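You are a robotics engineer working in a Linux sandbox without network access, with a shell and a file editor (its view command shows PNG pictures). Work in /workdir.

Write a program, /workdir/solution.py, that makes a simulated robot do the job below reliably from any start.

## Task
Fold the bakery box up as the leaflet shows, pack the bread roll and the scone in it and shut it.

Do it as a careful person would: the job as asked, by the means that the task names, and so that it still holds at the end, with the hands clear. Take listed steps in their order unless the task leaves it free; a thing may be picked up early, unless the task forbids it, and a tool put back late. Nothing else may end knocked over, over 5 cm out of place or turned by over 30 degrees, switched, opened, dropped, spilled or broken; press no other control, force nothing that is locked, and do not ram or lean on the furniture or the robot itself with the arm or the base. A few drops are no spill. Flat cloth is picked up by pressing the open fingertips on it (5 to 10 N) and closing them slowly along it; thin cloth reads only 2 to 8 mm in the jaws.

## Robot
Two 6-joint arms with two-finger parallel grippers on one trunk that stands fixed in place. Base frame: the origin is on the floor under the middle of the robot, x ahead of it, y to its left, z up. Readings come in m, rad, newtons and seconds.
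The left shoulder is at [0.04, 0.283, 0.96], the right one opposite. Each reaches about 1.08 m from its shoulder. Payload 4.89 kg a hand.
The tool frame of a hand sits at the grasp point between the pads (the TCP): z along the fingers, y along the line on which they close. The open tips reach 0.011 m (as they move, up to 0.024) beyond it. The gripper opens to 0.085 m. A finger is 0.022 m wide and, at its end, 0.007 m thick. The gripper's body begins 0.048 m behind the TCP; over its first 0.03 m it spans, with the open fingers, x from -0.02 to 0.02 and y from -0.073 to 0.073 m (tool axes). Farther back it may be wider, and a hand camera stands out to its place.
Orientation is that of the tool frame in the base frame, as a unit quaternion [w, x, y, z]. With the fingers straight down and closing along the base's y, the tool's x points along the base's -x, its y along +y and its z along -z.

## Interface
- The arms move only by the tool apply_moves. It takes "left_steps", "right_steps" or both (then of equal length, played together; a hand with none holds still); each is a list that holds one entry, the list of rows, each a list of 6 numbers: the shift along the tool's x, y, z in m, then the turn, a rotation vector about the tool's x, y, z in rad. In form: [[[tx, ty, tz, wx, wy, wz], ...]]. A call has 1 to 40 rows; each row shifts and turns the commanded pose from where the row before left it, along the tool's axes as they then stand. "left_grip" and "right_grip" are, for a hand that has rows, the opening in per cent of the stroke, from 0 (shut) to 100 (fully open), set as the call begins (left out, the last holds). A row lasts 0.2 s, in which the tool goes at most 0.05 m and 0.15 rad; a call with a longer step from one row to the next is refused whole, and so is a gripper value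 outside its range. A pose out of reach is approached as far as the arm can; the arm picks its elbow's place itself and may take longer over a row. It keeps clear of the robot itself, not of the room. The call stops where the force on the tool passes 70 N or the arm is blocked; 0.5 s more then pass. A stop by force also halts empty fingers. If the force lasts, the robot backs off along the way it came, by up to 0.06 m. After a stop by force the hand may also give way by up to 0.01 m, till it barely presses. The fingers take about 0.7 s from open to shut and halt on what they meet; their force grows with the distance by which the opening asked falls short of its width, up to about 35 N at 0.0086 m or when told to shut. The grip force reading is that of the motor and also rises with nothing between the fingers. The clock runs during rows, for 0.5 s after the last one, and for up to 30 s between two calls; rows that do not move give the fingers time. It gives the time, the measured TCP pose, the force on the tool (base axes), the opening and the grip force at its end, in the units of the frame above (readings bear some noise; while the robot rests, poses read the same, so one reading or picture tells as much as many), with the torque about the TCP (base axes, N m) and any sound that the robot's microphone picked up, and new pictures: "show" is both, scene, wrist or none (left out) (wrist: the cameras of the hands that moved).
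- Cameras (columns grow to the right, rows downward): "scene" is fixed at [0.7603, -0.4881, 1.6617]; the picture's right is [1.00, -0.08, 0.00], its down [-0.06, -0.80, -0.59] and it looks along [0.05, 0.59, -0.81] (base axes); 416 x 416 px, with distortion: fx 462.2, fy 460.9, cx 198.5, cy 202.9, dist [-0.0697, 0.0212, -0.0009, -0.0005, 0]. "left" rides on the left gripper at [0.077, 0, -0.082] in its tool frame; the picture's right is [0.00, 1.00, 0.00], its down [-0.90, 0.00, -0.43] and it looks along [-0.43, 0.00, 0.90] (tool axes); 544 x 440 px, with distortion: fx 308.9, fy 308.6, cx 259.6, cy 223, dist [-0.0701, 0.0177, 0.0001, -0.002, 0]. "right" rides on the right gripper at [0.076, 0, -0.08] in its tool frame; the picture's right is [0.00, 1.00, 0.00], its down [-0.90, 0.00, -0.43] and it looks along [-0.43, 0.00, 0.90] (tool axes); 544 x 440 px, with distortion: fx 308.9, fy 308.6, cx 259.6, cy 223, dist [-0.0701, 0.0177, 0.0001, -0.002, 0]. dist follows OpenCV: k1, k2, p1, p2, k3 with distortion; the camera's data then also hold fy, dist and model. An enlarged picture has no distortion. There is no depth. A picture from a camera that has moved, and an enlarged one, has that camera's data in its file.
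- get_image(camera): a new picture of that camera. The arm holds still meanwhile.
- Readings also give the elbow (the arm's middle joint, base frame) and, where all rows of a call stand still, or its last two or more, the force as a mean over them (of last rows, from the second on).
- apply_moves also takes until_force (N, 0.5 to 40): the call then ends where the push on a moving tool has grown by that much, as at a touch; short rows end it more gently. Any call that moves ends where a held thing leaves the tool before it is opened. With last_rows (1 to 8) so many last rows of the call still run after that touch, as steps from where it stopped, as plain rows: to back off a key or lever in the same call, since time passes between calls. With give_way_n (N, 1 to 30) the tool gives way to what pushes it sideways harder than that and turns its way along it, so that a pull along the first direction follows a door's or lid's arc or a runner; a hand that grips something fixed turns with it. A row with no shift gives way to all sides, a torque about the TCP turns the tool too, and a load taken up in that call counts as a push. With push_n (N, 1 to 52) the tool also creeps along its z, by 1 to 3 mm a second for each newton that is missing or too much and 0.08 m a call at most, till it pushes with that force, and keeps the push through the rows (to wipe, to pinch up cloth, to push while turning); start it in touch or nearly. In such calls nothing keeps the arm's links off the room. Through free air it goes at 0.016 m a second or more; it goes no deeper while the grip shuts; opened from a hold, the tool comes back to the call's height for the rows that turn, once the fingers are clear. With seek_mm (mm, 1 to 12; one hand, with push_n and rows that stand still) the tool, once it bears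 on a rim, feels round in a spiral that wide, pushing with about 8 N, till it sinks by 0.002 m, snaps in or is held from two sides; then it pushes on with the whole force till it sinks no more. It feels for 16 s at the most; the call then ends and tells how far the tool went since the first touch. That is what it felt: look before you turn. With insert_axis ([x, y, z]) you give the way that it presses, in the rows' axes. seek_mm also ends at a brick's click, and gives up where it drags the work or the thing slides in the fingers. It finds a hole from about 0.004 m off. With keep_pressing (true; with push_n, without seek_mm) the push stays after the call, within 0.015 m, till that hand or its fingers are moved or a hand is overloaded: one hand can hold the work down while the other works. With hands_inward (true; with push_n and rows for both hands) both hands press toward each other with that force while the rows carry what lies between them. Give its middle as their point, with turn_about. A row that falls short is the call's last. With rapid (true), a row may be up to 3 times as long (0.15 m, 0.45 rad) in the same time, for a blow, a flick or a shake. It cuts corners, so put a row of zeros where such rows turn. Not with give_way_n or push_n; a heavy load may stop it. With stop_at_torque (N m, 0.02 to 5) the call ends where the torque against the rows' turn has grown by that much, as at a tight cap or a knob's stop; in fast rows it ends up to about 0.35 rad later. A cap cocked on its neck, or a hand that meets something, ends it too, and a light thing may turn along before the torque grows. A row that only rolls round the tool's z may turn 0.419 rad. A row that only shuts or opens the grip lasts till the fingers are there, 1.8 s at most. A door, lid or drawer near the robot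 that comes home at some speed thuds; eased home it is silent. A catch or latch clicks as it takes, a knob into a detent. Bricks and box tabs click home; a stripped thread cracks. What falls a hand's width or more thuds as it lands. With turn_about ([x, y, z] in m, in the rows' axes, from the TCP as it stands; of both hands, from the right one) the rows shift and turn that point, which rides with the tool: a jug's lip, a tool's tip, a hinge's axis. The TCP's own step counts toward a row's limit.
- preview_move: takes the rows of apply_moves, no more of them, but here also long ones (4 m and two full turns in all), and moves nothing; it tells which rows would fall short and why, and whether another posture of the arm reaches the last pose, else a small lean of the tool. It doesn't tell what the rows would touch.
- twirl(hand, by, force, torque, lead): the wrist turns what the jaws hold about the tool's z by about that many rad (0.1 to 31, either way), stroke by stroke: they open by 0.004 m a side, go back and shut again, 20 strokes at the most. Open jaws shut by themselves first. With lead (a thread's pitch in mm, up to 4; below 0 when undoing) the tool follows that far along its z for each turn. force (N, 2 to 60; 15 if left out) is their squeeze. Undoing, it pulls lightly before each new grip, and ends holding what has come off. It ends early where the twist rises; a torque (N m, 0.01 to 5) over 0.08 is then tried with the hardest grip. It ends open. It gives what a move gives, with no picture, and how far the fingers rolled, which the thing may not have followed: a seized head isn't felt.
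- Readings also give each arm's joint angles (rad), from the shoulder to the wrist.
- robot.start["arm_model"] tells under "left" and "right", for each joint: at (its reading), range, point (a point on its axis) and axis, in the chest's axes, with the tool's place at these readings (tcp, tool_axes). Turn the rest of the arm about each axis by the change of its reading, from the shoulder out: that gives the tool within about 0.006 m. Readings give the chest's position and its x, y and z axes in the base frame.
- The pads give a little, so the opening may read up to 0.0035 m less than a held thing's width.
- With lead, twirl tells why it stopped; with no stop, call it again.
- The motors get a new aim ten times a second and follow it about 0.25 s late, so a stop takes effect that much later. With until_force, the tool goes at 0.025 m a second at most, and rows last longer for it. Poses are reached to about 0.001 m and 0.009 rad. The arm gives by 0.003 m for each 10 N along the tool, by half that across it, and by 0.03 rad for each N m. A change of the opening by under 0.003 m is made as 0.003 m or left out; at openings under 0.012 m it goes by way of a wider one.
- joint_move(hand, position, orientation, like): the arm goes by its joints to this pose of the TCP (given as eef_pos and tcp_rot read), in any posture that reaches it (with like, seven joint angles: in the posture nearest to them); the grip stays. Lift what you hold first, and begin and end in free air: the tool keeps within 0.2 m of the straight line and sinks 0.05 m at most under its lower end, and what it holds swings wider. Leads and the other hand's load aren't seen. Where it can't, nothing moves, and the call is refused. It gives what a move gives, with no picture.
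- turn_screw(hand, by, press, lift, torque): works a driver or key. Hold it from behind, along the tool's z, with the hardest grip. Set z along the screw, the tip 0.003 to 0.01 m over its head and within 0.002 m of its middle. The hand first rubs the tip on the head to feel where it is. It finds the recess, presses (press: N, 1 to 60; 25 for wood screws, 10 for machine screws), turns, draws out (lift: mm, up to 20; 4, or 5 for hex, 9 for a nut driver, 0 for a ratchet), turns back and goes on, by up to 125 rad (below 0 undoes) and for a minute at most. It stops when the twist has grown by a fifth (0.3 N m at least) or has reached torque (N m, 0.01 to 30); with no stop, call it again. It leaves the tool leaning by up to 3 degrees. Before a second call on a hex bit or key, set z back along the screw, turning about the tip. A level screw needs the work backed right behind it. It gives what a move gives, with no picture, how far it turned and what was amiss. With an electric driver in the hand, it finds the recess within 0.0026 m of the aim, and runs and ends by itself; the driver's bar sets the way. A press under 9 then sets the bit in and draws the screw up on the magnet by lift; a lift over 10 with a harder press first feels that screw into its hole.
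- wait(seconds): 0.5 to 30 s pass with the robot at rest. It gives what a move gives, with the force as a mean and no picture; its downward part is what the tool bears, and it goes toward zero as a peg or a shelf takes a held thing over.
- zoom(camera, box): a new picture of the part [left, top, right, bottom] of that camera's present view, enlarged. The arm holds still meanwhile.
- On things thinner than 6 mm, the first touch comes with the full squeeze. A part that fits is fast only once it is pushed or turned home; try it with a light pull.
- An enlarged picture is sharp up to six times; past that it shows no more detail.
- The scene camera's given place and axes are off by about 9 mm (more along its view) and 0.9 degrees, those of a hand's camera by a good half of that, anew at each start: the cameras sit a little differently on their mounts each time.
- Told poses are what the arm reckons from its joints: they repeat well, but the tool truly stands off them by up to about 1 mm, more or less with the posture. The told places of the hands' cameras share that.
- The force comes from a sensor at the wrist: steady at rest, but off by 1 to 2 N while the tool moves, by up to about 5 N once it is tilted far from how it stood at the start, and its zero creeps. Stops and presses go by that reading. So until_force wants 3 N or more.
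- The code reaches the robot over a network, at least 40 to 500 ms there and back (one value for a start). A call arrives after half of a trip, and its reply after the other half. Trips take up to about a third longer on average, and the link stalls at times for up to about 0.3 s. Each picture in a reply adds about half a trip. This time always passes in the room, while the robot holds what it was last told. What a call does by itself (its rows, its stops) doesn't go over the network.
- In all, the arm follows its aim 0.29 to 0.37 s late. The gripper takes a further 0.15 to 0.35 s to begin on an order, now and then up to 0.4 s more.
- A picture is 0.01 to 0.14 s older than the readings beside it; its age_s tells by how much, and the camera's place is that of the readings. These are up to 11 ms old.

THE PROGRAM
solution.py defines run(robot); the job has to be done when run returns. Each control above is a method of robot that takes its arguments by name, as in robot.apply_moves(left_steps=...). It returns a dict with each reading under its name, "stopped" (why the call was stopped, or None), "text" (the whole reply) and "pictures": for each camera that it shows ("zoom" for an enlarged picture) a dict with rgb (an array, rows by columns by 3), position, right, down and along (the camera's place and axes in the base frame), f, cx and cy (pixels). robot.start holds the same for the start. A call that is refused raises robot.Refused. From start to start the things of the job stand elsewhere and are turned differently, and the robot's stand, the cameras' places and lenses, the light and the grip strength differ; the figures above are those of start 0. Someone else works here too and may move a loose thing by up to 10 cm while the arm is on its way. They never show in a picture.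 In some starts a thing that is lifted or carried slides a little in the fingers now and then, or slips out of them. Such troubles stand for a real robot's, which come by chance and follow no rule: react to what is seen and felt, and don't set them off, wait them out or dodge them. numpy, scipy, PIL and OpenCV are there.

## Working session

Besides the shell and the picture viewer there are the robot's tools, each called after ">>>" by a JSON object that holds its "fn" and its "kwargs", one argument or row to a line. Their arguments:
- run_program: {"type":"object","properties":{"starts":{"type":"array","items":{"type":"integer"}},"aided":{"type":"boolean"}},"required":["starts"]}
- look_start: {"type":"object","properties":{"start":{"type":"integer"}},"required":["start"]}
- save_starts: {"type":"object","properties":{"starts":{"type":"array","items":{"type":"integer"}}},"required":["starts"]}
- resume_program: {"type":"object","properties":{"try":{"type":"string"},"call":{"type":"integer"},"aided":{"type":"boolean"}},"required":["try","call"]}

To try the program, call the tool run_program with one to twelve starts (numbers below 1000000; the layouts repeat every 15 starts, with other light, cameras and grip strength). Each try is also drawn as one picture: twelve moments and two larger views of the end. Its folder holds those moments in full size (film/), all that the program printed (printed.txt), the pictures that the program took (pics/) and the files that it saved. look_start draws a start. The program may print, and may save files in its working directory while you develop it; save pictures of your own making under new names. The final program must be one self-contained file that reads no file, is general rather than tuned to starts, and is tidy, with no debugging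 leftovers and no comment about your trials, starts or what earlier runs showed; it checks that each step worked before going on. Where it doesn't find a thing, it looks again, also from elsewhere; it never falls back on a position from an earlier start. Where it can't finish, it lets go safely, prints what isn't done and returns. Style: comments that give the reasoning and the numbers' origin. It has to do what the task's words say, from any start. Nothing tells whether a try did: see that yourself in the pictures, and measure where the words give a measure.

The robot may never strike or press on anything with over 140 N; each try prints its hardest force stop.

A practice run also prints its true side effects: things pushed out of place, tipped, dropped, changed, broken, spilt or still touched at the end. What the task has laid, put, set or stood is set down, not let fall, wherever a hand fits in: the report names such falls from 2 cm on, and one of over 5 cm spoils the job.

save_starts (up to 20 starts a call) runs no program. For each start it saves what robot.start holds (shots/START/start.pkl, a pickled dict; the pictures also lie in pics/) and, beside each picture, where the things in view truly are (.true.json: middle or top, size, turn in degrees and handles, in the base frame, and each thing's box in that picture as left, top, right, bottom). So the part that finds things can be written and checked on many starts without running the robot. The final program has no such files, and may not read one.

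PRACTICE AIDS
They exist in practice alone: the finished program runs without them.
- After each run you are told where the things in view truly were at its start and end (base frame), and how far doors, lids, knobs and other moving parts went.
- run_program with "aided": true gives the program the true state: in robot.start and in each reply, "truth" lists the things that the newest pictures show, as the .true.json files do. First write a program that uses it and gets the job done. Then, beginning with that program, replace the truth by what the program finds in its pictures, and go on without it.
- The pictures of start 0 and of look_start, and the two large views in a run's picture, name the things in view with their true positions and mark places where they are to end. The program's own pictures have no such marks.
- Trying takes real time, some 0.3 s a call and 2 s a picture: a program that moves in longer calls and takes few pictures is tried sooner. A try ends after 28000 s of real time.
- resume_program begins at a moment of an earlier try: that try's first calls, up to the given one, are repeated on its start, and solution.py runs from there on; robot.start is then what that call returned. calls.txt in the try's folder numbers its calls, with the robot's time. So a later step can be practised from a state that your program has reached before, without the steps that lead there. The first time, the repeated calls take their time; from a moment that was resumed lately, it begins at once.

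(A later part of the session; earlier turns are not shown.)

```bash
cd /workdir; cat src/c_vision.py src/d_poses.py
```

```text
# ----------------------------------------------------------------------- seeing

CAMERA = pose((77, 0, -82), axes((-0.43, 0, 0.9), Y))  # a hand's camera in its tool frame, as specified


def eye(target, distance, heading, slant):
    """Tool pose whose camera sees `target` from `distance`, along a line that is
    `slant` off the vertical toward `heading`. The fingers hide the lower third
    of the picture, so the target is put 8 degrees above its middle."""
    sight = rot(Z, heading) @ rot(Y, -slant) @ -Z
    return pose(target - distance * sight, rot(Z, heading) @ rot(Y, -slant - 8) @ axes(-Z, Y)) @ inv(CAMERA)


class View:
    """A picture from a hand's camera. Colours are taken as logs of ratios, so
    that the light's strength drops out and its cast only shifts them. In
    `warm` (red/blue) card and floor lie about 0.45 below the table's wood; in
    `red` (red/green) a baked crust lies above everything else."""

    def __init__(self, picture, opening, mount):
        self.told = pose(np.array(picture['position']) * 1000, axes(picture['along'], np.array(picture['right'])))
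        self.mount = mount
        self.K = np.array([[picture['f'], 0, picture['cx']], [0, picture['fy'], picture['cy']], [0, 0, 1]])
        self.dist = np.array(picture['dist'], float)
        r, g, b = cv2.split(np.log(cv2.GaussianBlur(picture['rgb'].astype(np.float32), (0, 0), 0.7) + 4))
        self.warm, self.red, self.light = r - b, r - g, (r + g + b) / 3
        self.seen = np.ones_like(r)
        self.seen[[0, 1, -2, -1]] = self.seen[:, [0, 1, -2, -1]] = 0
        end = tip_length(opening)
        for side in (-1, 1):  # blank out the fingers, with a margin for the mount's error
            inner, outer = side * opening / 2, side * (opening / 2 + 13)
            for part in ([(x, y, z) for x in (-11, 11) for y in (inner, outer) for z in (end, end - 40)],
                         [(x, y, end - z) for x in (-20, 20) for y, z in ((inner, 38), (outer, 34), (inner / 2, 62),
                                                                          (side * 70, 48), (side * 70, 62))]):
                hull = cv2.convexHull(self.pixels(carry(inv(CAMERA), part)).astype(np.int32))
                cv2.fillConvexPoly(self.seen, hull, 0)
                cv2.polylines(self.seen, [hull], True, 0, 24)
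        self.seen[-14:] = 0  # the palm
        warm = self.warm[(self.seen > 0) & (self.light > 3.5)]
        self.wood = np.median(warm[warm > np.percentile(warm, 93) - 0.2])

    @property
    def camera(self):
        return self.told @ self.mount

    def pixels(self, points):
        """Pixels of points given in the camera's frame."""
        x, y = np.moveaxis(np.clip(points[..., :2] / np.maximum(points[..., 2:], 1), -1.6, 1.6), -1, 0)
        k1, k2, p1, p2, k3 = self.dist
        r2 = x * x + y * y
        gain = 1 + r2 * (k1 + r2 * (k2 + r2 * k3))
        x, y = x * gain + 2 * p1 * x * y + p2 * (r2 + 2 * x * x), y * gain + p1 * (r2 + 2 * y * y) + 2 * p2 * x * y
        return np.stack([self.K[0, 0] * x + self.K[0, 2], self.K[1, 1] * y + self.K[1, 2]], -1)

    def project(self, points):
        return self.pixels(carry(inv(self.camera), points))

    def on_level(self, points, z):
        """Where points appear to lie on the level z."""
        origin = self.camera[:3, 3]
        return origin + (points - origin) * (z - origin[2]) / (points[..., 2:] - origin[2])

    def is_card(self):
        """+1 where it's paler than wood, -1 on wood, 0 where nothing is seen."""
        return np.clip((self.wood - 0.22 - self.warm) / 0.1, -1, 1) * self.seen


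def sample(image, pixels):
    pixels = np.float32(pixels)
    return cv2.remap(image, pixels[..., 0], pixels[..., 1], cv2.INTER_LINEAR)


def level_grid(centre, half, cell):
    """Points of a level square, as rows of rising y and columns of rising x."""
    steps = np.arange(-round(half / cell), round(half / cell) + 1) * cell
    x, y = np.meshgrid(steps, steps)
    return np.stack([x, y, 0 * x], -1) + centre


def search_card(views, angles, guess, reach, turns):
    """Coarse search, within `reach` of the pose `guess` and for these turns of
    it, for card just inside the box's silhouette and wood just outside it.
    Returns a score (1 for a whole silhouette) and the pose."""
    cell, half = 4, 320
    centre, place = guess[:3, 3], folded(angles)
    maps = [sample(view.is_card(), view.project(level_grid(centre, half + reach, cell))) for view in views]
    best = (-1, guess)
    for turn in turns:
        box, score = guess @ pose(R=rot(Z, turn)), 0
        for view, seen in zip(views, maps):
            mask = np.zeros((2 * half // cell + 1,) * 2, np.float32)
            for name, outline in OUTLINE.items():
                corners = view.on_level(carry(box @ place[name], outline), centre[2]) - centre
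                cv2.fillPoly(mask, [np.int32((corners[:, :2] + half) / cell * 8)], 1, shift=3)
            band = mask - cv2.GaussianBlur(mask, (0, 0), 12 / cell)
            score = score + cv2.matchTemplate(seen, band / np.abs(band).sum(), cv2.TM_CCORR) / len(views)
        _, peak, _, at = cv2.minMaxLoc(score)
        if peak > best[0]:
            best = (peak, shift(box, *(np.array(at) - round(reach / cell)) * cell))
    return best


def rim_points(spacing=5):
    """Points along each panel's outline, and the outline's direction there."""
    points = {}
    for name, outline in OUTLINE.items():
        rows = []
        for a, b in zip(outline, np.roll(outline, -1, 0)):
            count = int(np.linalg.norm(b - a) / spacing)
            rows += [(a + (b - a) * (k + 0.5) / count, unit(b - a)) for k in range(count)]
        if rows:
            points[name] = np.array(rows).transpose(1, 0, 2)
    return points


RIM = rim_points()


def rim(box, angles, ahead=0):
    place = folded(angles)
    return np.concatenate([carry(box @ place[name], points + ahead * along) for name, (points, along) in RIM.items()])


def silhouette(view, box, angles):
    """Which rim points the view has on the box's silhouette, their pixels and
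    their outward normals."""
    place, mask = folded(angles), np.zeros(view.seen.shape, np.uint8)
    for name, outline in OUTLINE.items():
        cv2.fillPoly(mask, [np.int32(view.project(carry(box @ place[name], outline)) * 8)], 255, cv2.LINE_AA, 3)
    pixels = view.project(rim(box, angles))
    normals = (view.project(rim(box, angles, 1)) - pixels)[:, ::-1] * (1, -1)
    normals /= np.linalg.norm(normals, axis=1, keepdims=True) + 1e-9
    probes = pixels[:, None] + np.array([-3, 3])[:, None] * normals[:, None]
    covered = sample(mask, probes) > 127
    normals[covered[:, 1]] *= -1
    index = np.flatnonzero((covered[:, 0] != covered[:, 1]) & (sample(view.seen, probes).min(1) > 0.99))
    return index, pixels[index], normals[index]


def find_steps(view, pixels, normals, span):
    """Along each normal, how far off the clearest step from pale to wood lies,
    and whether there is one."""
    offsets = np.arange(-span - 1.5, span + 1.6, 0.5)
    probes = pixels[:, None] + offsets[:, None] * normals[:, None]
    warm = sample(view.warm, probes)
    step = (warm[:, 6:] - warm[:, :-6]) * (sample(view.seen, probes)[:, 3:-3] > 0.99)
    offsets = offsets[3:-3]
    best = (step * (1 - 0.5 * (offsets / span) ** 2)).argmax(1)
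    peak = step[np.arange(len(best)), best]
    weight = np.maximum(step - 0.6 * peak[:, None], 1e-9) * (np.abs(offsets - offsets[best, None]) < 2.1)
    return weight @ offsets / weight.sum(1), peak > 0.12


def fit(views, model, scales, spans=(9, 5, 3, 3)):
    """Adjust the parameters of `model`, which gives (box pose, crease angles)
    and may set the cameras' mounts, till the silhouette lies on the pictures'
    edges. The parameters start at 0 and are expected within about `scales`.
    Returns the model's result and the number of points that then fit."""
    x = np.zeros(len(scales))
    for span in spans:
        matches = []
        for view in views:
            index, pixels, normals = silhouette(view, *model(x))
            if len(index):
                offsets, found = find_steps(view, pixels, normals, span)
                matches.append((view, index[found], normals[found], (pixels + offsets[:, None] * normals)[found]))

        def misses(x):
            points = rim(*model(x))
            return np.concatenate([x / scales] + [((view.project(points[index]) - edge) * normals).sum(1)
                                                  for view, index, normals, edge in matches])

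        x = least_squares(misses, x, x_scale=scales, loss='cauchy', f_scale=span / 4, max_nfev=12).x
    fitting = np.sum(np.abs(misses(x)[len(x):]) < 1)
    return model(x), fitting


def find_edge(view, centre):
    """The table's edge that faces the robot, near `centre` on its top, as a
    pose with X along it to the right and Y into the table; None if too little
    of it shows. The camera has to be over the table, lest it see the apron."""
    grid = level_grid(centre, 450, 3)
    pixels = view.project(grid)
    seen = cv2.erode(sample(view.seen, pixels), np.ones((7, 7))) > 0.99
    slope = np.stack(np.gradient(cv2.GaussianBlur(-sample(view.is_card(), pixels), (0, 0), 1))[::-1], -1)
    steep = seen & (np.linalg.norm(slope, axis=2) > 0.2)
    points, slope = grid[steep][:, :2] - centre[:2], slope[steep]
    best = (0, 0, 0)
    for angle in np.arange(-75, 75):  # each step onto wood votes for the lines through it
        normal = rot(Z, angle)[:2, 0]
        votes, bounds = np.histogram(points @ normal, np.arange(-450, 60, 6), weights=slope @ normal)
        best = max(best, (votes.max(), angle, bounds[votes.argmax()] + 3))
    edge = pose(centre, rot(Z, best[1] - 90)) @ pose(best[2] * Y)
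    along = np.arange(-450, 450, 4.0)
    for span in (8, 3):
        line = carry(edge, along[:, None] * X)
        pixels = view.project(line)
        across = view.project(line + edge[:3, 1]) - pixels
        scale = np.linalg.norm(across, axis=1)
        offsets, found = find_steps(view, pixels, across / scale[:, None], span)
        if found.sum() < 30:
            return None
        offsets = (offsets / scale)[found]
        line_fit = least_squares(lambda p: p[0] + p[1] * along[found] / 300 - offsets, [0, 0], loss='cauchy')
        edge = edge @ flat_pose(0, line_fit.x[0], 0, line_fit.x[1] / 300 / DEG)
    return edge if np.sum(np.abs(line_fit.fun) < 1.5) >= 30 else None


def table_ends(views, edge):
    """How far the wood is seen to reach to the left and right along the edge."""
    along = np.arange(-1200, 1200, 10.0)
    strip = carry(edge, np.stack(np.broadcast_arrays(along[:, None], np.arange(20, 200, 10.0), 0), -1))
    wood = np.max([(sample(view.is_card(), view.project(strip)) < -0.5).mean(1) for view in views], 0)
    reached = np.r_[0, along[wood > 0.5]]
    return reached.min(), reached.max()


def find_pastries(view, centre, reach):
    """(score, place) of the round patches of crust within `reach` of `centre`,
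    best first, as they appear on that point's level. The pastries are 50 to
    60 mm across, redder than the wood and than what lies round them."""
    cell = 2
    grid = level_grid(centre, reach + 44, cell)
    pixels = view.project(grid)
    red, seen = sample(view.red, pixels), sample(view.seen, pixels)
    radius = np.linalg.norm(level_grid(0, 44, cell), axis=2)

    def mean(inner, outer):
        ring = np.float32((radius >= inner) & (radius <= outer))
        share = cv2.filter2D(seen, -1, ring / ring.sum(), borderType=cv2.BORDER_CONSTANT)
        return cv2.filter2D(red * seen, -1, ring / ring.sum()) / np.maximum(share, 0.01), share

    (crust, crust_seen), (around, around_seen) = mean(0, 22), mean(31, 40)
    wood = np.median(view.red[view.is_card() < -0.5])
    score = (crust - around) * (crust > wood + 0.03) * (crust_seen > 0.9) * (around_seen > 0.5)
    score[np.linalg.norm(grid - centre, axis=2) > reach] = 0
    found = []
    while score.max() > 0.05:
        place = grid[np.unravel_index(score.argmax(), score.shape)]
        found.append((score.max(), place))
        score[np.linalg.norm(grid - place, axis=2) < 45] = 0
    return found


# ------------------------------------------------------- where the fingers go
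# The leans were chosen with the gripper's outline so that nothing but a
# fingertip meets the card. A negative height is a press: the arm gives by
# 1 mm for about 2.5 N.

OVERHANG = 25  # while the body is folded, the table's edge lies this far in front of the box's middle
UPRIGHT = {'front': 85, 'back': 83}  # where the walls come to rest after their first bend
LID_UP = {'back': 90, 'lid': 0}      # the lid, while it is held

# A shut hand pushes a panel round. Per crease angle: the spot on the panel,
# where the gripper's body lies from there and where its camera does.
PUSHES = {
    'back': [(45, (45, 91), (0.71, 0.48, 0.5), (0, -0.7, 0.7)),
             (65, (45, 93), (0.71, 0.46, 0.52), (0, -0.9, 0.4)),
             (90, (45, 93), (0.68, 0.4, 0.6), -Y),
             (120, (45, 93), (0.62, 0.35, 0.7), -Y),
             (146, (45, 93), (0.66, 0.25, 0.7), -Y)],
    'front': [(0, (40, -90), (0, -0.55, 0.83), X),
              (45, (40, -90), (0.05, -0.55, 0.83), X),
              (90, (45, -93), (0.25, -0.4, 0.88), X),
              (146, (48, -93), (0.45, -0.2, 0.87), X)],
    'front ear': [(0, (108, -66), (0.3, -0.28, 0.91), -Y),
                  (160, (108, -66), (0.35, -0.2, 0.91), -Y)],
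    'back ear': [(0, (108, 66), (0.56, -0.2, 0.8), -Y),
                 (90, (108, 66), (0.56, -0.2, 0.8), -Y),
                 (160, (108, 66), (0.42, -0.3, 0.85), -Y)],
    'wing': [(0, (104, 163), (0.8, -0.1, 0.59), -Y),
             (90, (104, 163), (0.8, -0.25, 0.55), -Y),
             (165, (104, 163), (0.6, -0.6, 0.53), -Y)]}


def rocked(angle):
    """The blank, tipped forward over the table's edge."""
    return hinge(-OVERHANG * Y, X, angle)


def push(hand, kind, angle, others={}, rock=0, clear=0):
    """The shut fingers against a panel that stands at `angle`."""
    keys = np.array([np.hstack(key) for key in PUSHES[kind]])
    key = np.array([np.interp(angle + rock, keys[:, 0], column) for column in keys.T])
    name = kind if kind in PANELS else (kind, hand)
    panel = rocked(rock) @ folded({**others, name: angle})[name]
    return touch(panel, (hand * key[1], key[2]), lean(hand, key[3:6], key[6:9]), clear=clear)


def tilted(hand, outward=0, forward=0, camera=-Y):
    """Tool axes that lean to the hand's own side and toward the front wall."""
    return lean(hand, (np.tan(outward * DEG), -np.tan(forward * DEG), 1), camera)


def clamp(hand, height, rock=0):
    """The tips on the floor, one each side of the table's edge, 62 mm apart:
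    turning them about the edge rocks the blank."""
    return rocked(rock) @ tip((hand * 20, -10, CARD + height), tilted(hand, 20, camera=-X), 62, -11 * X)


def low_pin(hand, height):
    """The tips, 68 mm apart, holding the floor down from under the back wall's sweep."""
    return tip((0, -3, CARD + height), tilted(hand, 0, 45), 68, 11 * X)


def side_pin(hand, height):
    """The tips, 50 mm apart, holding the floor down beside the front wall's sweep."""
    return tip((hand * 42, 10, CARD + height), tilted(hand, 0, 10), 50, 11 * X)


def straddle(hand, height):
    """The tips, 30 mm apart, holding the box down either side of a side crease."""
    return tip((hand * 78.3, -5, CARD + height), tilted(hand, 0, 5.7), 30, 11 * X)


def under_side(hand, angle, y, outward, forward):
    """The shut fingers under a side panel's front corner, which overhangs the
    table. It rides on their flank, 33 mm above the tips."""
    return tip((hand * (74.5 + 111.3 * np.cos(angle * DEG)), y, 111.3 * np.sin(angle * DEG) - 33),
               tilted(hand, outward, forward))


def behind_side(hand, outer, roll, radius, outward, opening):
    """One fingertip against the inner wall, `radius` from its crease."""
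    panel = folded(side_angles(hand, outer, roll))['inner', hand]
    return touch(panel, (hand * (INNER_X + radius), 0), tilted(hand, outward), opening, fingers=(hand,))


def around_side(hand, roll, outward):
    """Pose and opening with one pad on the rolled-over inner wall, 41 mm from
    its crease, and the other 1 mm off the outer wall."""
    spot = carry(folded(side_angles(hand, 90, roll))['inner', hand], (hand * (INNER_X + 41), 0, -CARD / 2))
    opening = (82.45 - hand * spot[0]) / np.cos(outward * DEG)
    return tip(spot, tilted(hand, outward), opening, hand * opening / 2 * Y), opening


def on_top(hand, height):
    """The shut fingers on the middle of a side wall's top."""
    return tip((hand * 78, 0, CARD + WALL + height), DOWN)


def astride_lid(hand, height, y, outward):
    """The fingers either side of the upright lid, `height` above its crease."""
    return tip((hand * (25 + outward / 5), 51 + y, CARD / 2 + WALL + height + outward / 12),
               tilted(hand, outward, camera=X))


def astride_flap(hand, lid, flap):
    """The fingers, 6 mm apart, either side of the flap, from its far end."""
    panel = folded({**LID_UP, 'lid': lid, 'flap': flap})['flap']
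    return tip(carry(panel, (hand * 25, FLAP_Y + 16, 0)), axes(-panel[:3, 1], hand * X), 6)


def on_rim(hand, height):
    """The tips, 50 mm apart, on a side wall's top. Leaning out by 28 degrees
    keeps the gripper out of the flap's way."""
    return tip((hand * 76.5, -10, 58 + height), tilted(hand, 28, camera=X), 50, -11 * X)


TUCK_OPENING = 30


def tucking(hand, forward):
    """Axes of the hand that shuts the lid, and the sign of its front finger."""
    R = tilted(hand, 0, forward, X)
    return R, -np.sign(R[1, 1])


def wiping(hand, y, z):
    R, front = tucking(hand, 0)
    return tip((hand * 20, y, z), R, TUCK_OPENING, front * (TUCK_OPENING / 2 + 3.5) * Y)


def on_flap(hand, lid, flap, radius, forward):
    """The front finger on the flap's outer face, `radius` from its crease."""
    R, front = tucking(hand, forward)
    panel = folded({**LID_UP, 'lid': lid, 'flap': flap})['flap']
    return touch(panel, (hand * 20, FLAP_Y + radius), R, TUCK_OPENING, fingers=(front,))


def on_lid(hand, lid, forward):
    """The back finger on the lid, 25 mm from the flap's crease."""
    R, front = tucking(hand, forward)
    spot = carry(folded({**LID_UP, 'lid': lid})['lid'], (hand * 20, FLAP_Y - 25, -CARD / 2))
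    return tip(spot, R, TUCK_OPENING, -front * TUCK_OPENING / 2 * Y)


def body_reach(lead):
    """The poses that ask most of the arms while the body is folded."""
    poses = [(-lead, back_off(push(-lead, 'back', 0, rock=45, clear=20), 110)), (lead, clamp(lead, -5, 45)),
             (lead, shift(push(lead, 'front', 0), 0, -32, -28))]
    for hand in NAME:
        poses += [(hand, back_off(push(hand, kind, 0, UPRIGHT, clear=14), 70)) for kind in ('back ear', 'front ear')]
        poses += [(hand, shift(under_side(hand, 0, -44, 35, 8), hand * 30))]
    return poses


def lid_reach(lead):
    """The same while the lid is shut by the hand `lead`."""
    poses = [(-lead, astride_lid(-lead, 155, 35, 25)), (lead, astride_lid(lead, 155, 35, 0)),
             (lead, astride_flap(lead, -30, 112)), (lead, wiping(lead, 102, 200))]
    for hand in NAME:
        poses += [(hand, shift(push(hand, 'wing', 0, LID_UP, clear=14), hand * 40)),
                  (hand, back_off(push(hand, 'wing', 70, LID_UP), 70))]
    return poses
```

```bash
cd /workdir; sed -n 1,290p src/e_job.py
```

```text
# ---------------------------------------------------------------------- the job

class Job:
    def __init__(self, robot):
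        self.hands = Hands(robot)
        self.mounts = {hand: np.eye(4) for hand in NAME}  # true camera poses against the told ones
        self.angles = {}     # the creases, as last seen or expected
        self.edge = None     # the table's front edge
        self.walls = []      # planes that the arms keep behind
        self.pastries = []   # where those that aren't packed were last seen
        self.table_felt = False

    @property
    def box(self):
        return self.hands.frame

    def strain(self, hand, T):
        return self.hands.arm[hand].strain(T, self.walls)

    # ------------------------------------------------------------------ looking

    def picture(self, hand):
        reply = self.hands.note(self.hands.robot.get_image(camera=NAME[hand]))
        return View(reply['pictures'][NAME[hand]], self.hands.opening(hand), self.mounts[hand])

    def look(self, hand, target, distance, headings, slants=(0, 10, 20, 30, 45), height=220):
        """A picture of a point of the base frame, from the first of these
        directions that the arm takes comfortably."""
        poses = [eye(target, distance, heading, slant) for slant in slants for heading in headings]
        best = min(range(len(poses)), key=lambda i: self.strain(hand, poses[i]) + 0.5 * i / len(poses))
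        self.hands.reach(hand, inv(self.box) @ poses[best], height, grip=85)
        self.hands.grip(hand, 85)
        return self.picture(hand)

    def look_at_box(self, hand, distance=340, turn=0, slants=(8, 18, 30), aim=(0, 30, 0)):
        self.park(-hand)
        heading = yaw_of(self.box) + 90 + turn
        return self.look(hand, carry(self.box, aim), distance, (heading, heading + hand * 30), slants)

    def park(self, hand):
        """Out of the way, beside the box and above the open lid's wings."""
        x, y, z = self.box[:3, 3]
        spots = [pose((np.clip(x - 80, 440, 540), y - hand * aside, z + 250), axes(-Z, -X)) for aside in (340, 300, 260)]
        spot = min(spots, key=lambda spot: self.strain(hand, spot))
        if gap(spot, self.hands.told[hand])[0] > 60:
            self.hands.reach(hand, inv(self.box) @ spot, 220, grip=85)

    def survey(self):
        """Find the blank, the table and the pastries."""
        hands = self.hands
        # The hands start some 0.3 m above the work; from 0.15 m higher a camera takes in half the table.
        level = np.mean([hands.told[hand][2, 3] for hand in NAME]) - 280
        for ahead in (650, 800, 500):
            hands.frame = flat_pose(ahead, 0, level, 0)
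            views = [self.look(hand, np.array([ahead, -hand * 230, level]), 500, (0,), (10, 20, 30), 350)
                     for hand in NAME]
            score, box = max((search_card([view], {}, shift(hands.frame, z=z), 400, range(0, 360, 6))
                              for view in views for z in range(-100, 101, 25)), key=lambda found: found[0])
            if score > 0.33:
                break
        else:
            raise Trouble('the blank is nowhere to be seen')
        (hands.frame, _), _ = fit(views, lambda x: (box @ flat_pose(*x), {}), np.array([20, 20, 30, 5]))
        self.find_table(views)
        self.find_both_pastries(views)

    def find_table(self, views):
        """Its front edge: roughly from the first views, then from right above it."""
        centre = self.box[:3, 3]
        edges = [find_edge(view, centre) for view in views]
        for rough in [edge for edge in edges if edge is not None] + [flat_pose(*centre - 150 * X, -90)]:
            target = carry(rough, (carry(inv(rough), centre)[0], 120, 0))
            hand = LEFT if target[1] > 0 else RIGHT
            self.park(-hand)
            view = self.look(hand, target, 400, yaw_of(rough) + 90 + np.array([0, 30, -30, 60, -60]), (8, 13))
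            self.edge = find_edge(view, centre)
            if self.edge is not None and carry(inv(self.edge), view.camera[:3, 3])[1] > 0:
                self.locate(view)
                break
        else:
            raise Trouble("the table's edge is not to be seen")
        # A wall may stand at either end of the table, unless the robot itself is there.
        for side, end in zip((LEFT, RIGHT), table_ends(views + [view], self.edge)):
            normal = side * self.edge[:3, 0]
            offset = normal @ carry(self.edge, end * X)
            if offset > normal @ self.hands.arm[side].points[0] + 100:
                self.walls.append((normal, offset))

    def find_both_pastries(self, views):
        """Their rough places; the table is searched till two have shown."""
        middle = carry(inv(self.edge), self.box[:3, 3])[0]
        spots = [(RIGHT, 330, 220), (LEFT, -330, 220), (RIGHT, 200, 380), (LEFT, -200, 380)]
        for hand, along, depth in spots:
            target = carry(self.edge, (middle + along, depth, 30))
            self.park(-hand)
            view = self.look(hand, target, 420, (yaw_of(self.edge) + 90, 0), (10, 25, 35, 45))
            for _, place in find_pastries(view, target, 330):
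                on_table = 20 < carry(inv(self.edge), place)[1] < 500
                if on_table and all(np.linalg.norm(place - known) > 45 for known in self.pastries):
                    self.pastries.append(place)
            if len(self.pastries) >= 2:
                del self.pastries[2:]
                return
        raise Trouble('the two pastries are not to be seen')

    def locate(self, view):
        """Take the box's pose from a view of it."""
        _, box = search_card([view], self.angles, self.box, 130, range(-30, 31, 5))
        scales = np.array([10, 10, 1e-3 if self.table_felt else 15, 3])
        (self.hands.frame, _), count = fit([view], lambda x: (box @ flat_pose(*x), self.angles), scales)
        return count

    def calibrate(self):
        """The cameras sit some 5 mm and 0.5 degrees off their told poses, which is 10 mm on
        the table. Views of the flat blank from three sides only agree once that is undone."""
        views = {}
        for hand in (LEFT, RIGHT):
            views[hand] = []
            for turn, distance in ((-65, 400), (65, 400), (0, 330)):
                views[hand].append(self.look_at_box(hand, distance, turn, (5, 15), (0, 70, 0)))
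        self.locate(views[RIGHT][-1])
        box = self.box

        def model(x):
            for hand, error in zip(NAME, x[3:].reshape(2, 6)):
                self.mounts[hand][:] = pose(error[:3], cv2.Rodrigues(error[3:] * DEG)[0])
            return box @ flat_pose(x[0], x[1], 0, x[2]), {}

        scales = np.array([15, 15, 2] + [5, 5, 5, 0.6, 0.6, 0.6] * 2)
        (self.hands.frame, _), _ = fit(views[LEFT] + views[RIGHT], model, scales, (16, 9, 5, 3, 3))
        edge = find_edge(views[RIGHT][-1], self.box[:3, 3])
        if edge is not None:
            self.edge = edge

    def check(self, what, hand=RIGHT):
        self.locate(self.look_at_box(hand))

    # ----------------------------------------------------------- moving the box

    def room(self, box):
        """How far the card keeps from the pastries' board, whose corners lie 75 mm from them."""
        points = rim(box, self.angles)[:, None, :2]
        return np.linalg.norm(points - np.array(self.pastries)[:, :2], axis=2).min() - 75

    def choose_place(self, reach, leads, stands):
        """Where the arms take a stage's poses best: the place in the edge's frame, with
        one of the given (depth, turn), and which hand is to lead."""
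        here = carry(inv(self.edge), self.box[:3, 3])[0]
        poses = {lead: reach(lead) for lead in leads}

        def cost(choice):
            box = self.edge @ choice[0]
            distance, turn = gap(box, self.box)
            return (sum(self.strain(hand, box @ T) for hand, T in poses[choice[1]])
                    + max(0, 1 - self.room(box) / 40) ** 2 + distance / 2000 + turn / 200)

        def best(middle, offsets):
            return min(((flat_pose(middle + along, depth, 0, turn), lead)
                        for along in offsets for depth, turn in stands for lead in leads), key=cost)

        return best(best(here, range(-180, 181, 90))[0][0, 3], (0, -25, 25, -50, 50))

    def drag_path(self, goal):
        """Poses of the box on its way to the goal: by way of a point that keeps it off
        the board, and without swinging it further back, where the leaflet stands."""
        def depth(box):
            return carry(inv(self.edge), rim(box, self.angles))[:, 1].max()

        room, limit = min(15, self.room(self.box), self.room(goal)), max(depth(self.box), depth(goal))

        def cost(via):
            way = [blend(A, B, t) for A, B in ((self.box, via), (via, goal)) for t in np.linspace(0, 1, 8)]
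            return (max(room - self.room(box) for box in way) + max(depth(box) - limit for box in way) / 2
                    + (gap(self.box, via)[0] + gap(via, goal)[0] + gap(via, blend(self.box, goal, 0.5))[1]) / 50)

        vias = [pose(blend(self.box, goal, moved)[:3, 3] + aside * self.edge[:3, 0],
                     blend(self.box, goal, turned)[:3, :3])
                for moved in (0.5, 0, 1) for turned in (0.5, 0, 1) for aside in (0, -50, 50)]
        return [min(vias, key=cost), goal]

    def drag(self, goal):
        """Two fingertips press on the floor with about 15 N, which holds better
        on card than card does on the table, and slide the box."""
        hands, flat = self.hands, not self.angles
        opening, spot = (76, 10 * Y) if flat else (56, -8 * Y)
        path = self.drag_path(goal)
        grips = [(hand, tip(spot + CARD * Z, rot(Z, turn) @ DOWN, opening))
                 for turn in ((0, 180) if flat else (0,)) for hand in (RIGHT, LEFT)]
        hand, press = min(grips, key=lambda grip: round(sum(
            self.strain(grip[0], shift(box @ grip[1], z=z)) for box in [self.box] + path for z in (0, 140)), 1))
        self.park(-hand)
        hands.reach(hand, shift(press, z=90), 150, grip=opening)
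        if not self.table_felt:
            self.feel_table(hand, press)
        press = shift(press, z=-6)
        hands.go(hand, shift(press, z=12), step=25)
        hands.go(hand, press, step=5, rest=1)
        hands.go(hand, *[inv(self.box) @ box @ press for box in path], step=10, turn=2.3, rest=1)
        hands.frame = goal
        hands.go(hand, shift(press, z=20), step=10)
        return hand

    def feel_down(self, hand, start, depth):
        """Lower the hand till it touches. Returns the tool's pose at which the touch begins."""
        hands = self.hands
        hands.go(hand, start, step=25, rest=3)
        free = hands.force(hand)[2]
        if hands.go(hand, shift(start, z=-depth), step=2.5, until=3):
            return None
        hands.go(hand, shift(hands.aim(hand), z=-1), rest=3)
        return shift(hands.at(hand), z=(hands.force(hand)[2] - free) / 30)

    def feel_table(self, hand, press):
        touched = self.feel_down(hand, shift(press, z=25), 55)
        if touched is None:
            raise Trouble('the table is not where it was seen')
        error = touched[2, 3] - press[2, 3]
        self.hands.frame, self.edge = shift(self.box, z=error), shift(self.edge, z=error)
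        self.table_felt = True

    def bring_to(self, place, slack, turn):
        """Drag the box till it lies at `place` of the edge's frame, within
        `slack` (along the edge and across it) and `turn`. The tips slip by
        about a twentieth of the way, so it takes a second go as a rule."""
        for _ in range(6):
            goal = self.edge @ place
            off = inv(goal) @ self.box
            if np.all(np.abs(off[:2, 3]) < slack) and abs(yaw_of(off)) < turn:
                return
            hand = self.drag(blend(self.box, goal, 100 / max(100, abs(yaw_of(off)))))
            self.check('drag', hand)
        raise Trouble('the box does not slide to where it is wanted')

    def set_up(self):
        # The hand whose shoulder lies more in front of the box leads.
        lead = LEFT if yaw_of(self.edge) < -105 else RIGHT
        place, self.lead = self.choose_place(body_reach, [lead], [(OVERHANG, 0)])
        self.bring_to(place, (25, 20), 6)
        goal = self.edge @ place
        self.calibrate()
        self.bring_to(pose((carry(inv(self.edge), goal[:3, 3])[0], OVERHANG, 0)), (15, 2.5), 1.2)

    # -------------------------------------------------------- folding the body

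    def swing(self, hand, kind, *angles, others={}):
        for start, end in zip(angles, angles[1:]):
            steps = np.linspace(start, end, 2 + int(abs(end - start) / 7))
            self.hands.go(hand, *[push(hand, kind, angle, others) for angle in steps], step=10, rest=2)

    def press(self, hand, where, depth, opening, height=110):
        """Bring the tips over where(hand, 0) and press them down by `depth`."""
        self.hands.reach(hand, where(hand, 20), height, grip=opening)
        self.hands.go(hand, where(hand, 5), where(hand, -depth), step=6, rest=1)

    def back_wall(self):
        """The back wall lies on the table, out of a finger's reach. One hand rocks
        the blank over the edge, the other goes in behind the wall and keeps it up
        while the floor is laid down again."""
        hands, holder, hand = self.hands, self.lead, -self.lead
        entry = push(hand, 'back', 0, rock=45, clear=20)
        self.press(holder, clamp, 5, 62)
        hands.reach(hand, back_off(entry, 110), 0, grip=0)
        hands.go(holder, *[clamp(holder, -5, rock) for rock in np.linspace(0, 45, 12)], step=4, rest=2)
        hands.go(hand, entry, push(hand, 'back', 0, rock=45, clear=9), step=20, rest=2)
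        rocks = np.linspace(45, 0, 13)
        hands.together({holder: [clamp(holder, rock / 15 - 8, rock) for rock in rocks],
                        hand: [push(hand, 'back', 70 * (1 - rock / 45), rock=rock) for rock in rocks]}, rest=2)
        # The clamp is in the wall's way from 85 degrees on. A first set lets the
        # wall stand while the holder changes to a flatter hold.
        self.swing(hand, 'back', 70, 82)
        hands.wait(5)
        self.swing(hand, 'back', 82, 55)
        hands.go(hand, push(hand, 'back', 45, clear=14))
        hands.go(holder, clamp(holder, 30))
        self.press(holder, low_pin, 9, 68, 0)
        self.swing(hand, 'back', 55, 90, 153)
        hands.wait(12)
        self.swing(hand, 'back', 153, 80)
        self.angles.update(back=83, lid=-16)
        hands.go(hand, shift(hands.aim(hand), hand * 100, 10, 40))
        hands.go(holder, low_pin(holder, 15))

    def front_wall(self):
        """The front wall overhangs the table, so a finger gets under it."""
        hands, hand = self.hands, self.lead
        start = push(hand, 'front', 0)
        hands.reach(hand, shift(start, hand * 60, -32, 110), 110, grip=0)
        self.press(-hand, side_pin, 9, 50)
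```

```bash
cd /workdir; sed -n 290,530p src/e_job.py; cat dev/mock2.py dev/tv.py
```

```text
        self.press(-hand, side_pin, 9, 50)
        hands.go(hand, shift(start, 0, -32, 60), shift(start, 0, -32, -28), shift(start, 0, -5, -28))
        hands.go(hand, start, step=8, rest=2)
        self.swing(hand, 'front', 0, 150)
        hands.wait(12)
        self.swing(hand, 'front', 150, 70)
        self.angles.update(front=82)
        hands.go(hand, shift(hands.aim(hand), 0, -15, 60), shift(hands.aim(hand), hand * 80, -15, 80))

    def hold_side(self, hand):
        self.press(hand, straddle, 9, 30)

    def ear(self, hand, kind):
        hands, walls = self.hands, {name: self.angles[name] for name in UPRIGHT}
        entry = push(hand, kind, 0, walls, clear=14)
        hands.reach(hand, back_off(entry, 70), 120, grip=0)
        hands.go(hand, entry, push(hand, kind, 0, walls))
        self.swing(hand, kind, 0, 152, others=walls)
        hands.wait(5)
        self.swing(hand, kind, 152, 65, others=walls)
        self.angles[kind, hand] = 88
        hands.go(hand, back_off(hands.aim(hand), 70))

    def straighten(self, hand, kind):
        """Bending the ears lets the walls sag outward. A wall under 84 degrees
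        holds its ears so high that a side can't roll over them."""
        hands = self.hands
        x, y, z = {'front': (20, -30, 50), 'back': (110, 10, 30)}[kind]
        start = push(hand, kind, 62)
        away = shift(start, hand * x, y, z)
        hands.reach(hand, away, 120, grip=0)
        hands.go(hand, start)
        self.swing(hand, kind, 62, 94)
        hands.wait(2)
        self.swing(hand, kind, 94, 75)
        self.angles[kind] = 86
        hands.go(hand, away)

    def side_wall(self, hand):
        """Lift the side by its overhanging corner, push it up against the ears,
        roll the inner wall over them and pinch the double wall shut."""
        hands, clicks = self.hands, self.hands.clicks
        start = under_side(hand, 0, -44, 35, 8)
        hands.reach(hand, shift(start, hand * 30), 110, grip=0)
        hands.go(hand, start, step=10, rest=1)
        lift = [(10, -44, 35, 8), (20, -44, 37, 8), (28, -40, 40, 6), (37, -20, 43, 3)]
        hands.go(hand, *[under_side(hand, *key) for key in lift], behind_side(hand, 45, 0, 28, 45, 0), step=10, rest=1)
        hands.go(hand, behind_side(hand, 50, 0, 28, 45, 48), grip=48, step=8, rest=2)
        over = [(60, 0, 32, 45), (75, 0, 36, 45), (90, 0, 38, 45), (90, 15, 38, 45), (90, 30, 36, 45),
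                (90, 45, 34, 45), (90, 60, 32, 45), (90, 75, 30, 45), (90, 90, 29, 45), (90, 100, 31, 40),
                (90, 110, 35, 35), (90, 122, 42, 25)]
        hands.go(hand, *[behind_side(hand, *key, 48) for key in over], step=8, rest=2)
        for roll, outward in ((135, 20), (145, 15), (155, 10), (165, 5), (173, 0), (180, 0)):
            around, opening = around_side(hand, roll, outward)
            hands.go(hand, around, grip=opening, step=4, turn=3, rest=3)
        hands.grip(hand, 3)
        self.angles.update(side_angles(hand, 90, 180), front=89, back=89)
        hands.grip(hand, 30)
        if hands.clicks == clicks:  # the tab is over its slot; 12 N on the wall's top send it home
            hands.rise(hand, 105)
            self.press(hand, on_top, 5, 0, 0)
            hands.rise(hand, 105)

    def fold_body(self):
        hands, lead = self.hands, self.lead
        self.back_wall()
        self.check('back', lead)
        self.front_wall()
        self.check('front', -lead)
        for hand in (lead, -lead):
            self.hold_side(-hand)
            self.ear(hand, 'back ear')
            self.ear(hand, 'front ear')
            hands.rise(-hand, 110)
        self.check('ears', lead)
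        self.hold_side(lead)
        self.straighten(-lead, 'back')
        self.hold_side(-lead)
        hands.rise(lead, 110)
        self.straighten(lead, 'front')
        self.check('straight', -lead)
        for hand in (lead, -lead):
            self.hold_side(-hand)
            self.side_wall(hand)
            self.check('side', hand)

    # ------------------------------------------------------------------ packing

    def grasp_axes(self, hand, place, other):
        """Axes to take a pastry with: as upright as the arm's reach allows, and with
        the fingers clear of the other pastry. Also how far they lean."""
        def cost(choice):
            forward, heading = choice
            R = rot(Z, heading - 90) @ tilted(RIGHT, 0, forward)
            crowded = 0 if other is None else max(
                0, 52 - min(np.linalg.norm((place + side * 46 * R[:, 1] - other)[:2]) for side in (-1, 1)))
            return (sum(self.strain(hand, tip(place + z * Z, R, 60)) for z in (-10, 70))
                    + forward / 30 + abs(heading) / 300 + crowded / 8)

        forward, heading = min(((f, h) for f in (0, 8, 16, 24, 32) for h in range(-75, 76, 15)), key=cost)
        return rot(Z, heading - 90) @ tilted(RIGHT, 0, forward), forward

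    def sight_pastry(self, hand, place):
        view = self.look(hand, place, 210, (0, 50, -50, 100, -100, 150, -150), (0, 12, 25), 150)
        found = find_pastries(view, place, 130)
        return min((spot for _, spot in found), key=lambda spot: np.linalg.norm(spot - place))

    def pack(self, spot, turn):
        hands = self.hands
        place = self.pastries.pop()
        hand = RIGHT if carry(inv(self.box), place)[0] > 0 else LEFT
        self.park(hand)
        place = self.sight_pastry(hand, place)
        R, forward = self.grasp_axes(hand, place, self.pastries[0] if self.pastries else None)
        R, place = self.box[:3, :3].T @ R, carry(inv(self.box), place)
        low = 11 * np.sin(forward * DEG)

        def over(z):
            return tip((*place[:2], z + low), R, 52)

        hands.reach(hand, over(90), 130, grip=80)
        self.picture(hand)
        touched = self.feel_down(hand, over(25), 45)
        support = touched[2, 3] - tip((0, 0, low), R, 80)[2, 3]
        hands.go(hand, over(support + 14), step=10)
        opening = 64
        hands.grip(hand, opening)
        while hands.squeeze(hand) < 0.5 and opening > 40:
            opening -= 3.1
            hands.grip(hand, opening)
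        opening -= 3.1
        hands.grip(hand, opening)
        hands.go(hand, over(92), step=12, rest=3, carrying=True)
        self.picture(hand)
        R = rot(Z, turn) @ tilted(RIGHT, 0, forward)
        if abs(place[0]) < 190 and place[1] > 20:  # round the open lid
            hands.go(hand, shift(over(92), hand * 190 - place[0]), step=25, carrying=True)
        hands.travel(hand, tip((hand * 190, 20, 92 + low), R, 52), step=25, carrying=True)
        hands.go(hand, tip((*spot, 92 + low), R, 52), step=25, rest=2, carrying=True)
        self.picture(hand)
        hands.go(hand, tip((*spot, 22 + low), R, 52), step=15, carrying=True)
        hands.go(hand, tip((*spot, CARD + 14 + low), R, 52), step=3, rest=2, carrying=True)
        hands.grip(hand, opening + 10)
        hands.go(hand, shift(hands.aim(hand), z=70), step=15)
        self.check('packed', hand)

    # ---------------------------------------------------------- shutting the lid

    def hold_lid(self, hand, outward):
        """The open fingers come down over the lid, which leans back, draw it upright
        and pinch it 20 mm below the flap's crease."""
        hands = self.hands

        def at(height, y):
            return astride_lid(hand, height, y, outward)

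        hands.reach(hand, at(155, 35), 225, grip=80)
        hands.go(hand, at(120, 35), at(105, 25), step=25)
        hands.go(hand, at(105, -8), at(80, -8), grip=22, step=12)
        self.angles.update(LID_UP)
        hands.go(hand, at(80, 0), grip=0, rest=3)

    def wing(self, hand):
        hands = self.hands
        entry = push(hand, 'wing', 0, LID_UP, clear=14)
        hands.reach(hand, shift(entry, hand * 40), 190, grip=0)
        hands.go(hand, entry, push(hand, 'wing', 0, LID_UP))
        self.swing(hand, 'wing', 0, 90, 163, others=LID_UP)
        hands.wait(5)
        self.swing(hand, 'wing', 163, 70, others=LID_UP)
        self.angles['wing', hand] = 95
        hands.go(hand, back_off(hands.aim(hand), 70))

    def let_lid_go(self, hand):
        self.hands.grip(hand, 40)
        self.hands.go(hand, shift(self.hands.aim(hand), z=80), step=25)
        self.angles.update(lid=-14)

    def hold_rim(self, hand):
        self.hands.reach(hand, shift(on_rim(hand, 30), hand * 25), 0, grip=50)
        self.hands.go(hand, on_rim(hand, 4), step=15)
        self.hands.go(hand, on_rim(hand, -7), step=4, rest=1)

    def flap(self, hand):
        """The hand that holds the lid slides up onto the flap and turns it over. The flap is
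        left at about 60 degrees: its spring against the front wall is what keeps the lid shut."""
        hands = self.hands
        hands.grip(hand, 6)
        hands.go(hand, astride_flap(hand, 0, 0), step=15)
        hands.go(hand, *[astride_flap(hand, -30 * t, 112 * t) for t in np.linspace(0, 1, 15)], rest=1)
        hands.wait(4)
        hands.go(hand, *[astride_flap(hand, -30 + 14 * t, 112 - 50 * t) for t in np.linspace(0, 1, 7)])
        self.angles.update(flap=62, lid=-13)
        hands.grip(hand, 30)
        hands.go(hand, back_off(hands.aim(hand), 50))

    def tuck(self, hand):
        """A finger wipes the lid forward, slides over its crease and bends the flap to
        110 degrees, so that it points into the box; the other finger pushes the lid home."""
        hands = self.hands
        hands.travel(hand, wiping(hand, 40, 205), grip=TUCK_OPENING)
        hands.go(hand, wiping(hand, 102, 200), wiping(hand, 102, 132))
        hands.go(hand, wiping(hand, 60, 134), wiping(hand, 20, 132), step=12, rest=1)
        hands.go(hand, wiping(hand, -15, 126), on_flap(hand, 46, 62, 20, -8), step=10, rest=1)
        hands.go(hand, *[on_flap(hand, 46 + 6 * t, 62 + 48 * t, 20 + 5 * t, -8 + 25 * t)
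                         for t in np.linspace(0, 1, 8)], step=8, rest=1)
        hands.go(hand, *[on_lid(hand, lid, lid - 35) for lid in np.linspace(53, 70, 8)], step=6, rest=1)
        hands.go(hand, *[on_lid(hand, *key) for key in ((72, 24), (76, 12), (83, 3), (90, -2))],
                 step=6, turn=4, rest=1)
        hands.go(hand, shift(hands.aim(hand), z=-3), rest=1)
        hands.wait(12)
        self.angles.update(lid=90, flap=90)
        hands.go(hand, shift(hands.aim(hand), z=40), step=5, rest=3)

    def shut(self):
        hand = self.lead
        self.park(hand)
        self.hold_lid(-hand, 25)
        self.wing(hand)
        self.let_lid_go(-hand)
        self.check('wing', -hand)
        self.park(-hand)
        self.hold_lid(hand, 0)
        self.wing(-hand)
        self.hold_rim(-hand)
        self.flap(hand)
        self.tuck(hand)
        self.hands.go(-hand, on_rim(-hand, 40), step=10)
        self.check('shut', hand)
        self.park(hand)

    def pack_all(self):
        for spot, turn in (((-28, 14), 0), ((31, -4), 22)):
            self.pack(spot, turn)

    def move_in(self):
        stands = [(62, 0), (100, 0), (95, 15), (95, -15), (120, 30), (120, -30)]
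        place, self.lead = self.choose_place(lid_reach, (RIGHT, LEFT), stands)
        self.bring_to(place, (20, 8), 6)

    STAGES = ('survey', 'set_up', 'fold_body', 'move_in', 'pack_all', 'shut')
"""offline kinematic robot running the real steps with true poses; reports reach and clearances"""
import sys,pickle,glob,json,inspect
sys.path.insert(0,'/workdir/dev'); import chk
exec(compile(''.join(open(f).read() for f in sorted(glob.glob('/workdir/src/[a-e]_*.py'))),'ALL','exec'))
EDGES={0:(45,458),4:(45,498),5:(0,500),7:(0,600),8:(0,600),9:(0,650),**{k:(0,550) for k in (1,2,3,6,13)},**{k:(0,400) for k in (10,11,12,14)}}
def things(s):
    th={}
    for f in glob.glob(f'/workdir/shots/{s}/pics/*.true.json'):
        for t in json.load(open(f))['things']: th[t['name']]=t
    return th
OLD={'front':'F','back':'B','lid':'lid','flap':'tuck'}; OK={'front ear':'fe','back ear':'be','outer':'ow','top':'wt','inner':'iw','wing':'lw'}
def old(a): return {OLD[k] if k in OLD else 'lr'[k[1]>0]+OK[k[0]]:v for k,v in a.items()}
class Fake:
    def __init__(s,n,card):
        s.start=pickle.load(open(f'/workdir/shots/{n}/start.pkl','rb')); s.r=dict(s.start); s.log={}; s.t=0; s.card=card; s.calls=0
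    def wait(s,seconds): s.t+=seconds; return s.r
    def apply_moves(s,**k):
        H=s.job.hands; s.calls+=1
        fr=[f for f in inspect.stack() if f.filename=='ALL' and isinstance(f.frame.f_locals.get('self'),Job)]
        tag=' '.join('%s'%f.function+(':%s'%f.code_context if 0 else '') for f in fr[::-1][1:4])+' '+(SRC[fr[0].lineno-1].strip()[:0]); L=s.log.setdefault(tag,{}); stop=None
        def low(key,v,note=''):
            if v<L.get(key,(1e9,))[0]: L[key]=(v,note+'@'+'.'.join(str(f.lineno-OFF) for f in fr[::-1][:3]))
        n=max(len(k.get(NAME[h]+'_steps',[[]])[0]) for h in NAME); s.t+=0.2*n+0.7
        for h in NAME:
            if NAME[h]+'_grip' in k: s.r[NAME[h]+'_gripper_width']=k[NAME[h]+'_grip']*0.00085; s.r[NAME[h]+'_finger_force']=1. if k[NAME[h]+'_grip']*0.85<52 else 0
        for i in range(n):
            mv=[h for h in NAME if NAME[h]+'_steps' in k and np.abs(k[NAME[h]+'_steps'][0][i]).max()>1e-9]
            for h in mv:
                w=np.array(k[NAME[h]+'_steps'][0][i]); assert np.linalg.norm(w[:3])<=0.05 and np.linalg.norm(w[3:])<=0.15,(tag,w)
                s.T[h]=s.T[h]@pose(w[:3]*1000,cv2.Rodrigues(w[3:])[0])
            if 'until_force' in k and s.T[mv[0]][2,3]-tip_length(H.opening(mv[0]))<(751 if 'pack' in tag else 741.5): stop='as much as was asked'
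            for h in mv:
                q,e=chk.ARM[NAME[h]].ik(s.T[h],s.q[h]); s.q[h]=q if e<1 else s.q[h]; c='LR'[h>0]
                low(c+'err',1-e); low(c+'q3lo',q[2]/D_-22); low(c+'q3hi',159-q[2]/D_); low(c+'q6',170-abs(q[5])/D_); low(c+'s5',abs(np.sin(q[4]))*100-35)
                if i%3==0 or i==n-1:
                    sp=[chk.spheres(NAME[g],s.T[g],H.opening(g),s.q[g]) for g in (h,-h)]; _,P,r,_=sp[0]
                    low(c+'body',chk.keepout(NAME[h],s.T[h],q)[0]+10)
                    low(c+'wall',s.wall[1]-(P@s.wall[0]+r).max()-25)
                    d=np.linalg.norm(P[:,None]-sp[1][1][None],axis=2)-r[:,None]-sp[1][2][None]; a,b=np.unravel_index(d.argmin(),d.shape); low('arms',d.min()-20,sp[0][0][a]+'/'+sp[1][0][b])
                if s.card and 'survey' not in [f.function for f in fr]:
                    for d,p,g in chk.clear(inv(H.frame)@s.T[h],H.opening(h),old(s.job.angles),-carry(inv(s.job.edge),H.frame[:3,3])[1],None,6): low(c+'>'+p,d-6,g)
            if stop: break
        for h in NAME:
            x,y,z,w=Rotation.from_matrix(s.T[h][:3,:3]).as_quat(); s.r[NAME[h]+'_eef_pos']=list(s.T[h][:3,3]/1000); s.r[NAME[h]+'_tcp_rot']=[w,x,y,z]; s.r[NAME[h]+'_joint angles']=list(np.insert(s.q[h],2,0))
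        s.r['stopped']=stop; return dict(s.r)
D_=DEG; SRC=''.join(open(f).read() for f in sorted(glob.glob('/workdir/src/[a-e]_*.py'))).split('\n')
OFF=len(SRC)-len(open('/workdir/src/e_job.py').read().split('\n'))
class MJ(Job):
    def picture(s,h):
        class V: camera=s.hands.measured(h)@CAMERA; hand=h
        return V
    def locate(s,*a,**k): return 200
def go(n,card=False):
    global search_card,fit,find_edge,table_ends,find_pastries
    R=Fake(n,card); J=MJ(R); R.job=J; R.T={h:J.hands.measured(h) for h in NAME}; R.q={h:J.hands.arm[h].solve(R.T[h])[0] for h in NAME}
    th={**things(n),**things(n+15)}; b=th['bakery box']; B=flat_pose(b['centre'][0]*1000,b['centre'][1]*1000,740,b['yaw']); a,d=EDGES[n%15]
    E=flat_pose(0,0,740,a-90)@pose(d*Y); ends=(-600,600) if a==0 else (-160,1040); R.wall=(E[:3,0],E[:3,0]@carry(E,ends[1]*X))
    P=[np.array(th[k]['centre'])*1000 for k in ('bread roll','scone')]
    search_card=lambda *a:(1,B); fit=lambda v,m,sc,*a:(m(0*sc),200); find_edge=lambda v,c:E@pose(carry(inv(E),c)[0]*X)
    table_ends=lambda v,e:np.array(ends)-carry(inv(E),e[:3,3])[0]; find_pastries=lambda v,c,r:[(1,p) for p in P if np.linalg.norm(p-c)<r]
    o=''
    try:
        for st in J.STAGES:
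            getattr(J,st)()
            if st in('set_up','move_in'): o+=' %s %.0f %d'%(J.box[:2,3].round(),yaw_of(J.box),J.lead)
    except Trouble as e: o+=' TROUBLE %s in %s'%(e,st)
    print('==',n,o,'t %.0f calls %d'%(R.t,R.calls))
    for tag,L in R.log.items():
        bad=['%s %.0f%s'%(k,v[0]+6*('>' in k),':'+v[1] if v[1] else '') for k,v in L.items() if v[0]<0]
        if bad: print('   ',tag,' '.join(bad))
if __name__=='__main__':
    for a in sys.argv[1:]: go(int(a.rstrip('c')),a.endswith('c'))
import sys,glob,json,time,pickle
exec(''.join(open('/workdir/src/'+f).read() for f in ('a_geometry.py','b_robot.py','c_vision.py')))
np.set_printoptions(precision=2,suppress=True,linewidth=200)
def load(f,opening=85):
    c=json.load(open(f.replace('.png','.json'))); c['rgb']=cv2.imread(f)[:,:,::-1].copy(); v=View(c,opening,np.eye(4)); v.rgb=c['rgb']; return v
def truth(s):
    for f in glob.glob(f'/workdir/shots/{s%15}/pics/*.true.json'):
        for t in json.load(open(f))['things']:
            if t['name']=='bakery box': return flat_pose(t['centre'][0]*1000,t['centre'][1]*1000,740,t['yaw'])
def overlay(v,box,angles,k=1):
    im=v.rgb[:,:,::-1].copy(); im[v.seen<1]=im[v.seen<1]//2+np.uint8([60,0,0]); im=cv2.resize(im,None,fx=k,fy=k)
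    i,p,n=silhouette(v,box,angles)
    for q in p: cv2.circle(im,tuple(np.int32(((q+0.5)*k-0.5)*8)),6,(0,0,255),-1,cv2.LINE_AA,3)
    return im
def mont(ims,cols,out='/workdir/pics/m.png'):
    ims=list(ims)+[0*ims[0]]*(-len(ims)%cols); cv2.imwrite(out,np.vstack([np.hstack(ims[i:i+cols]) for i in range(0,len(ims),cols)]))
```

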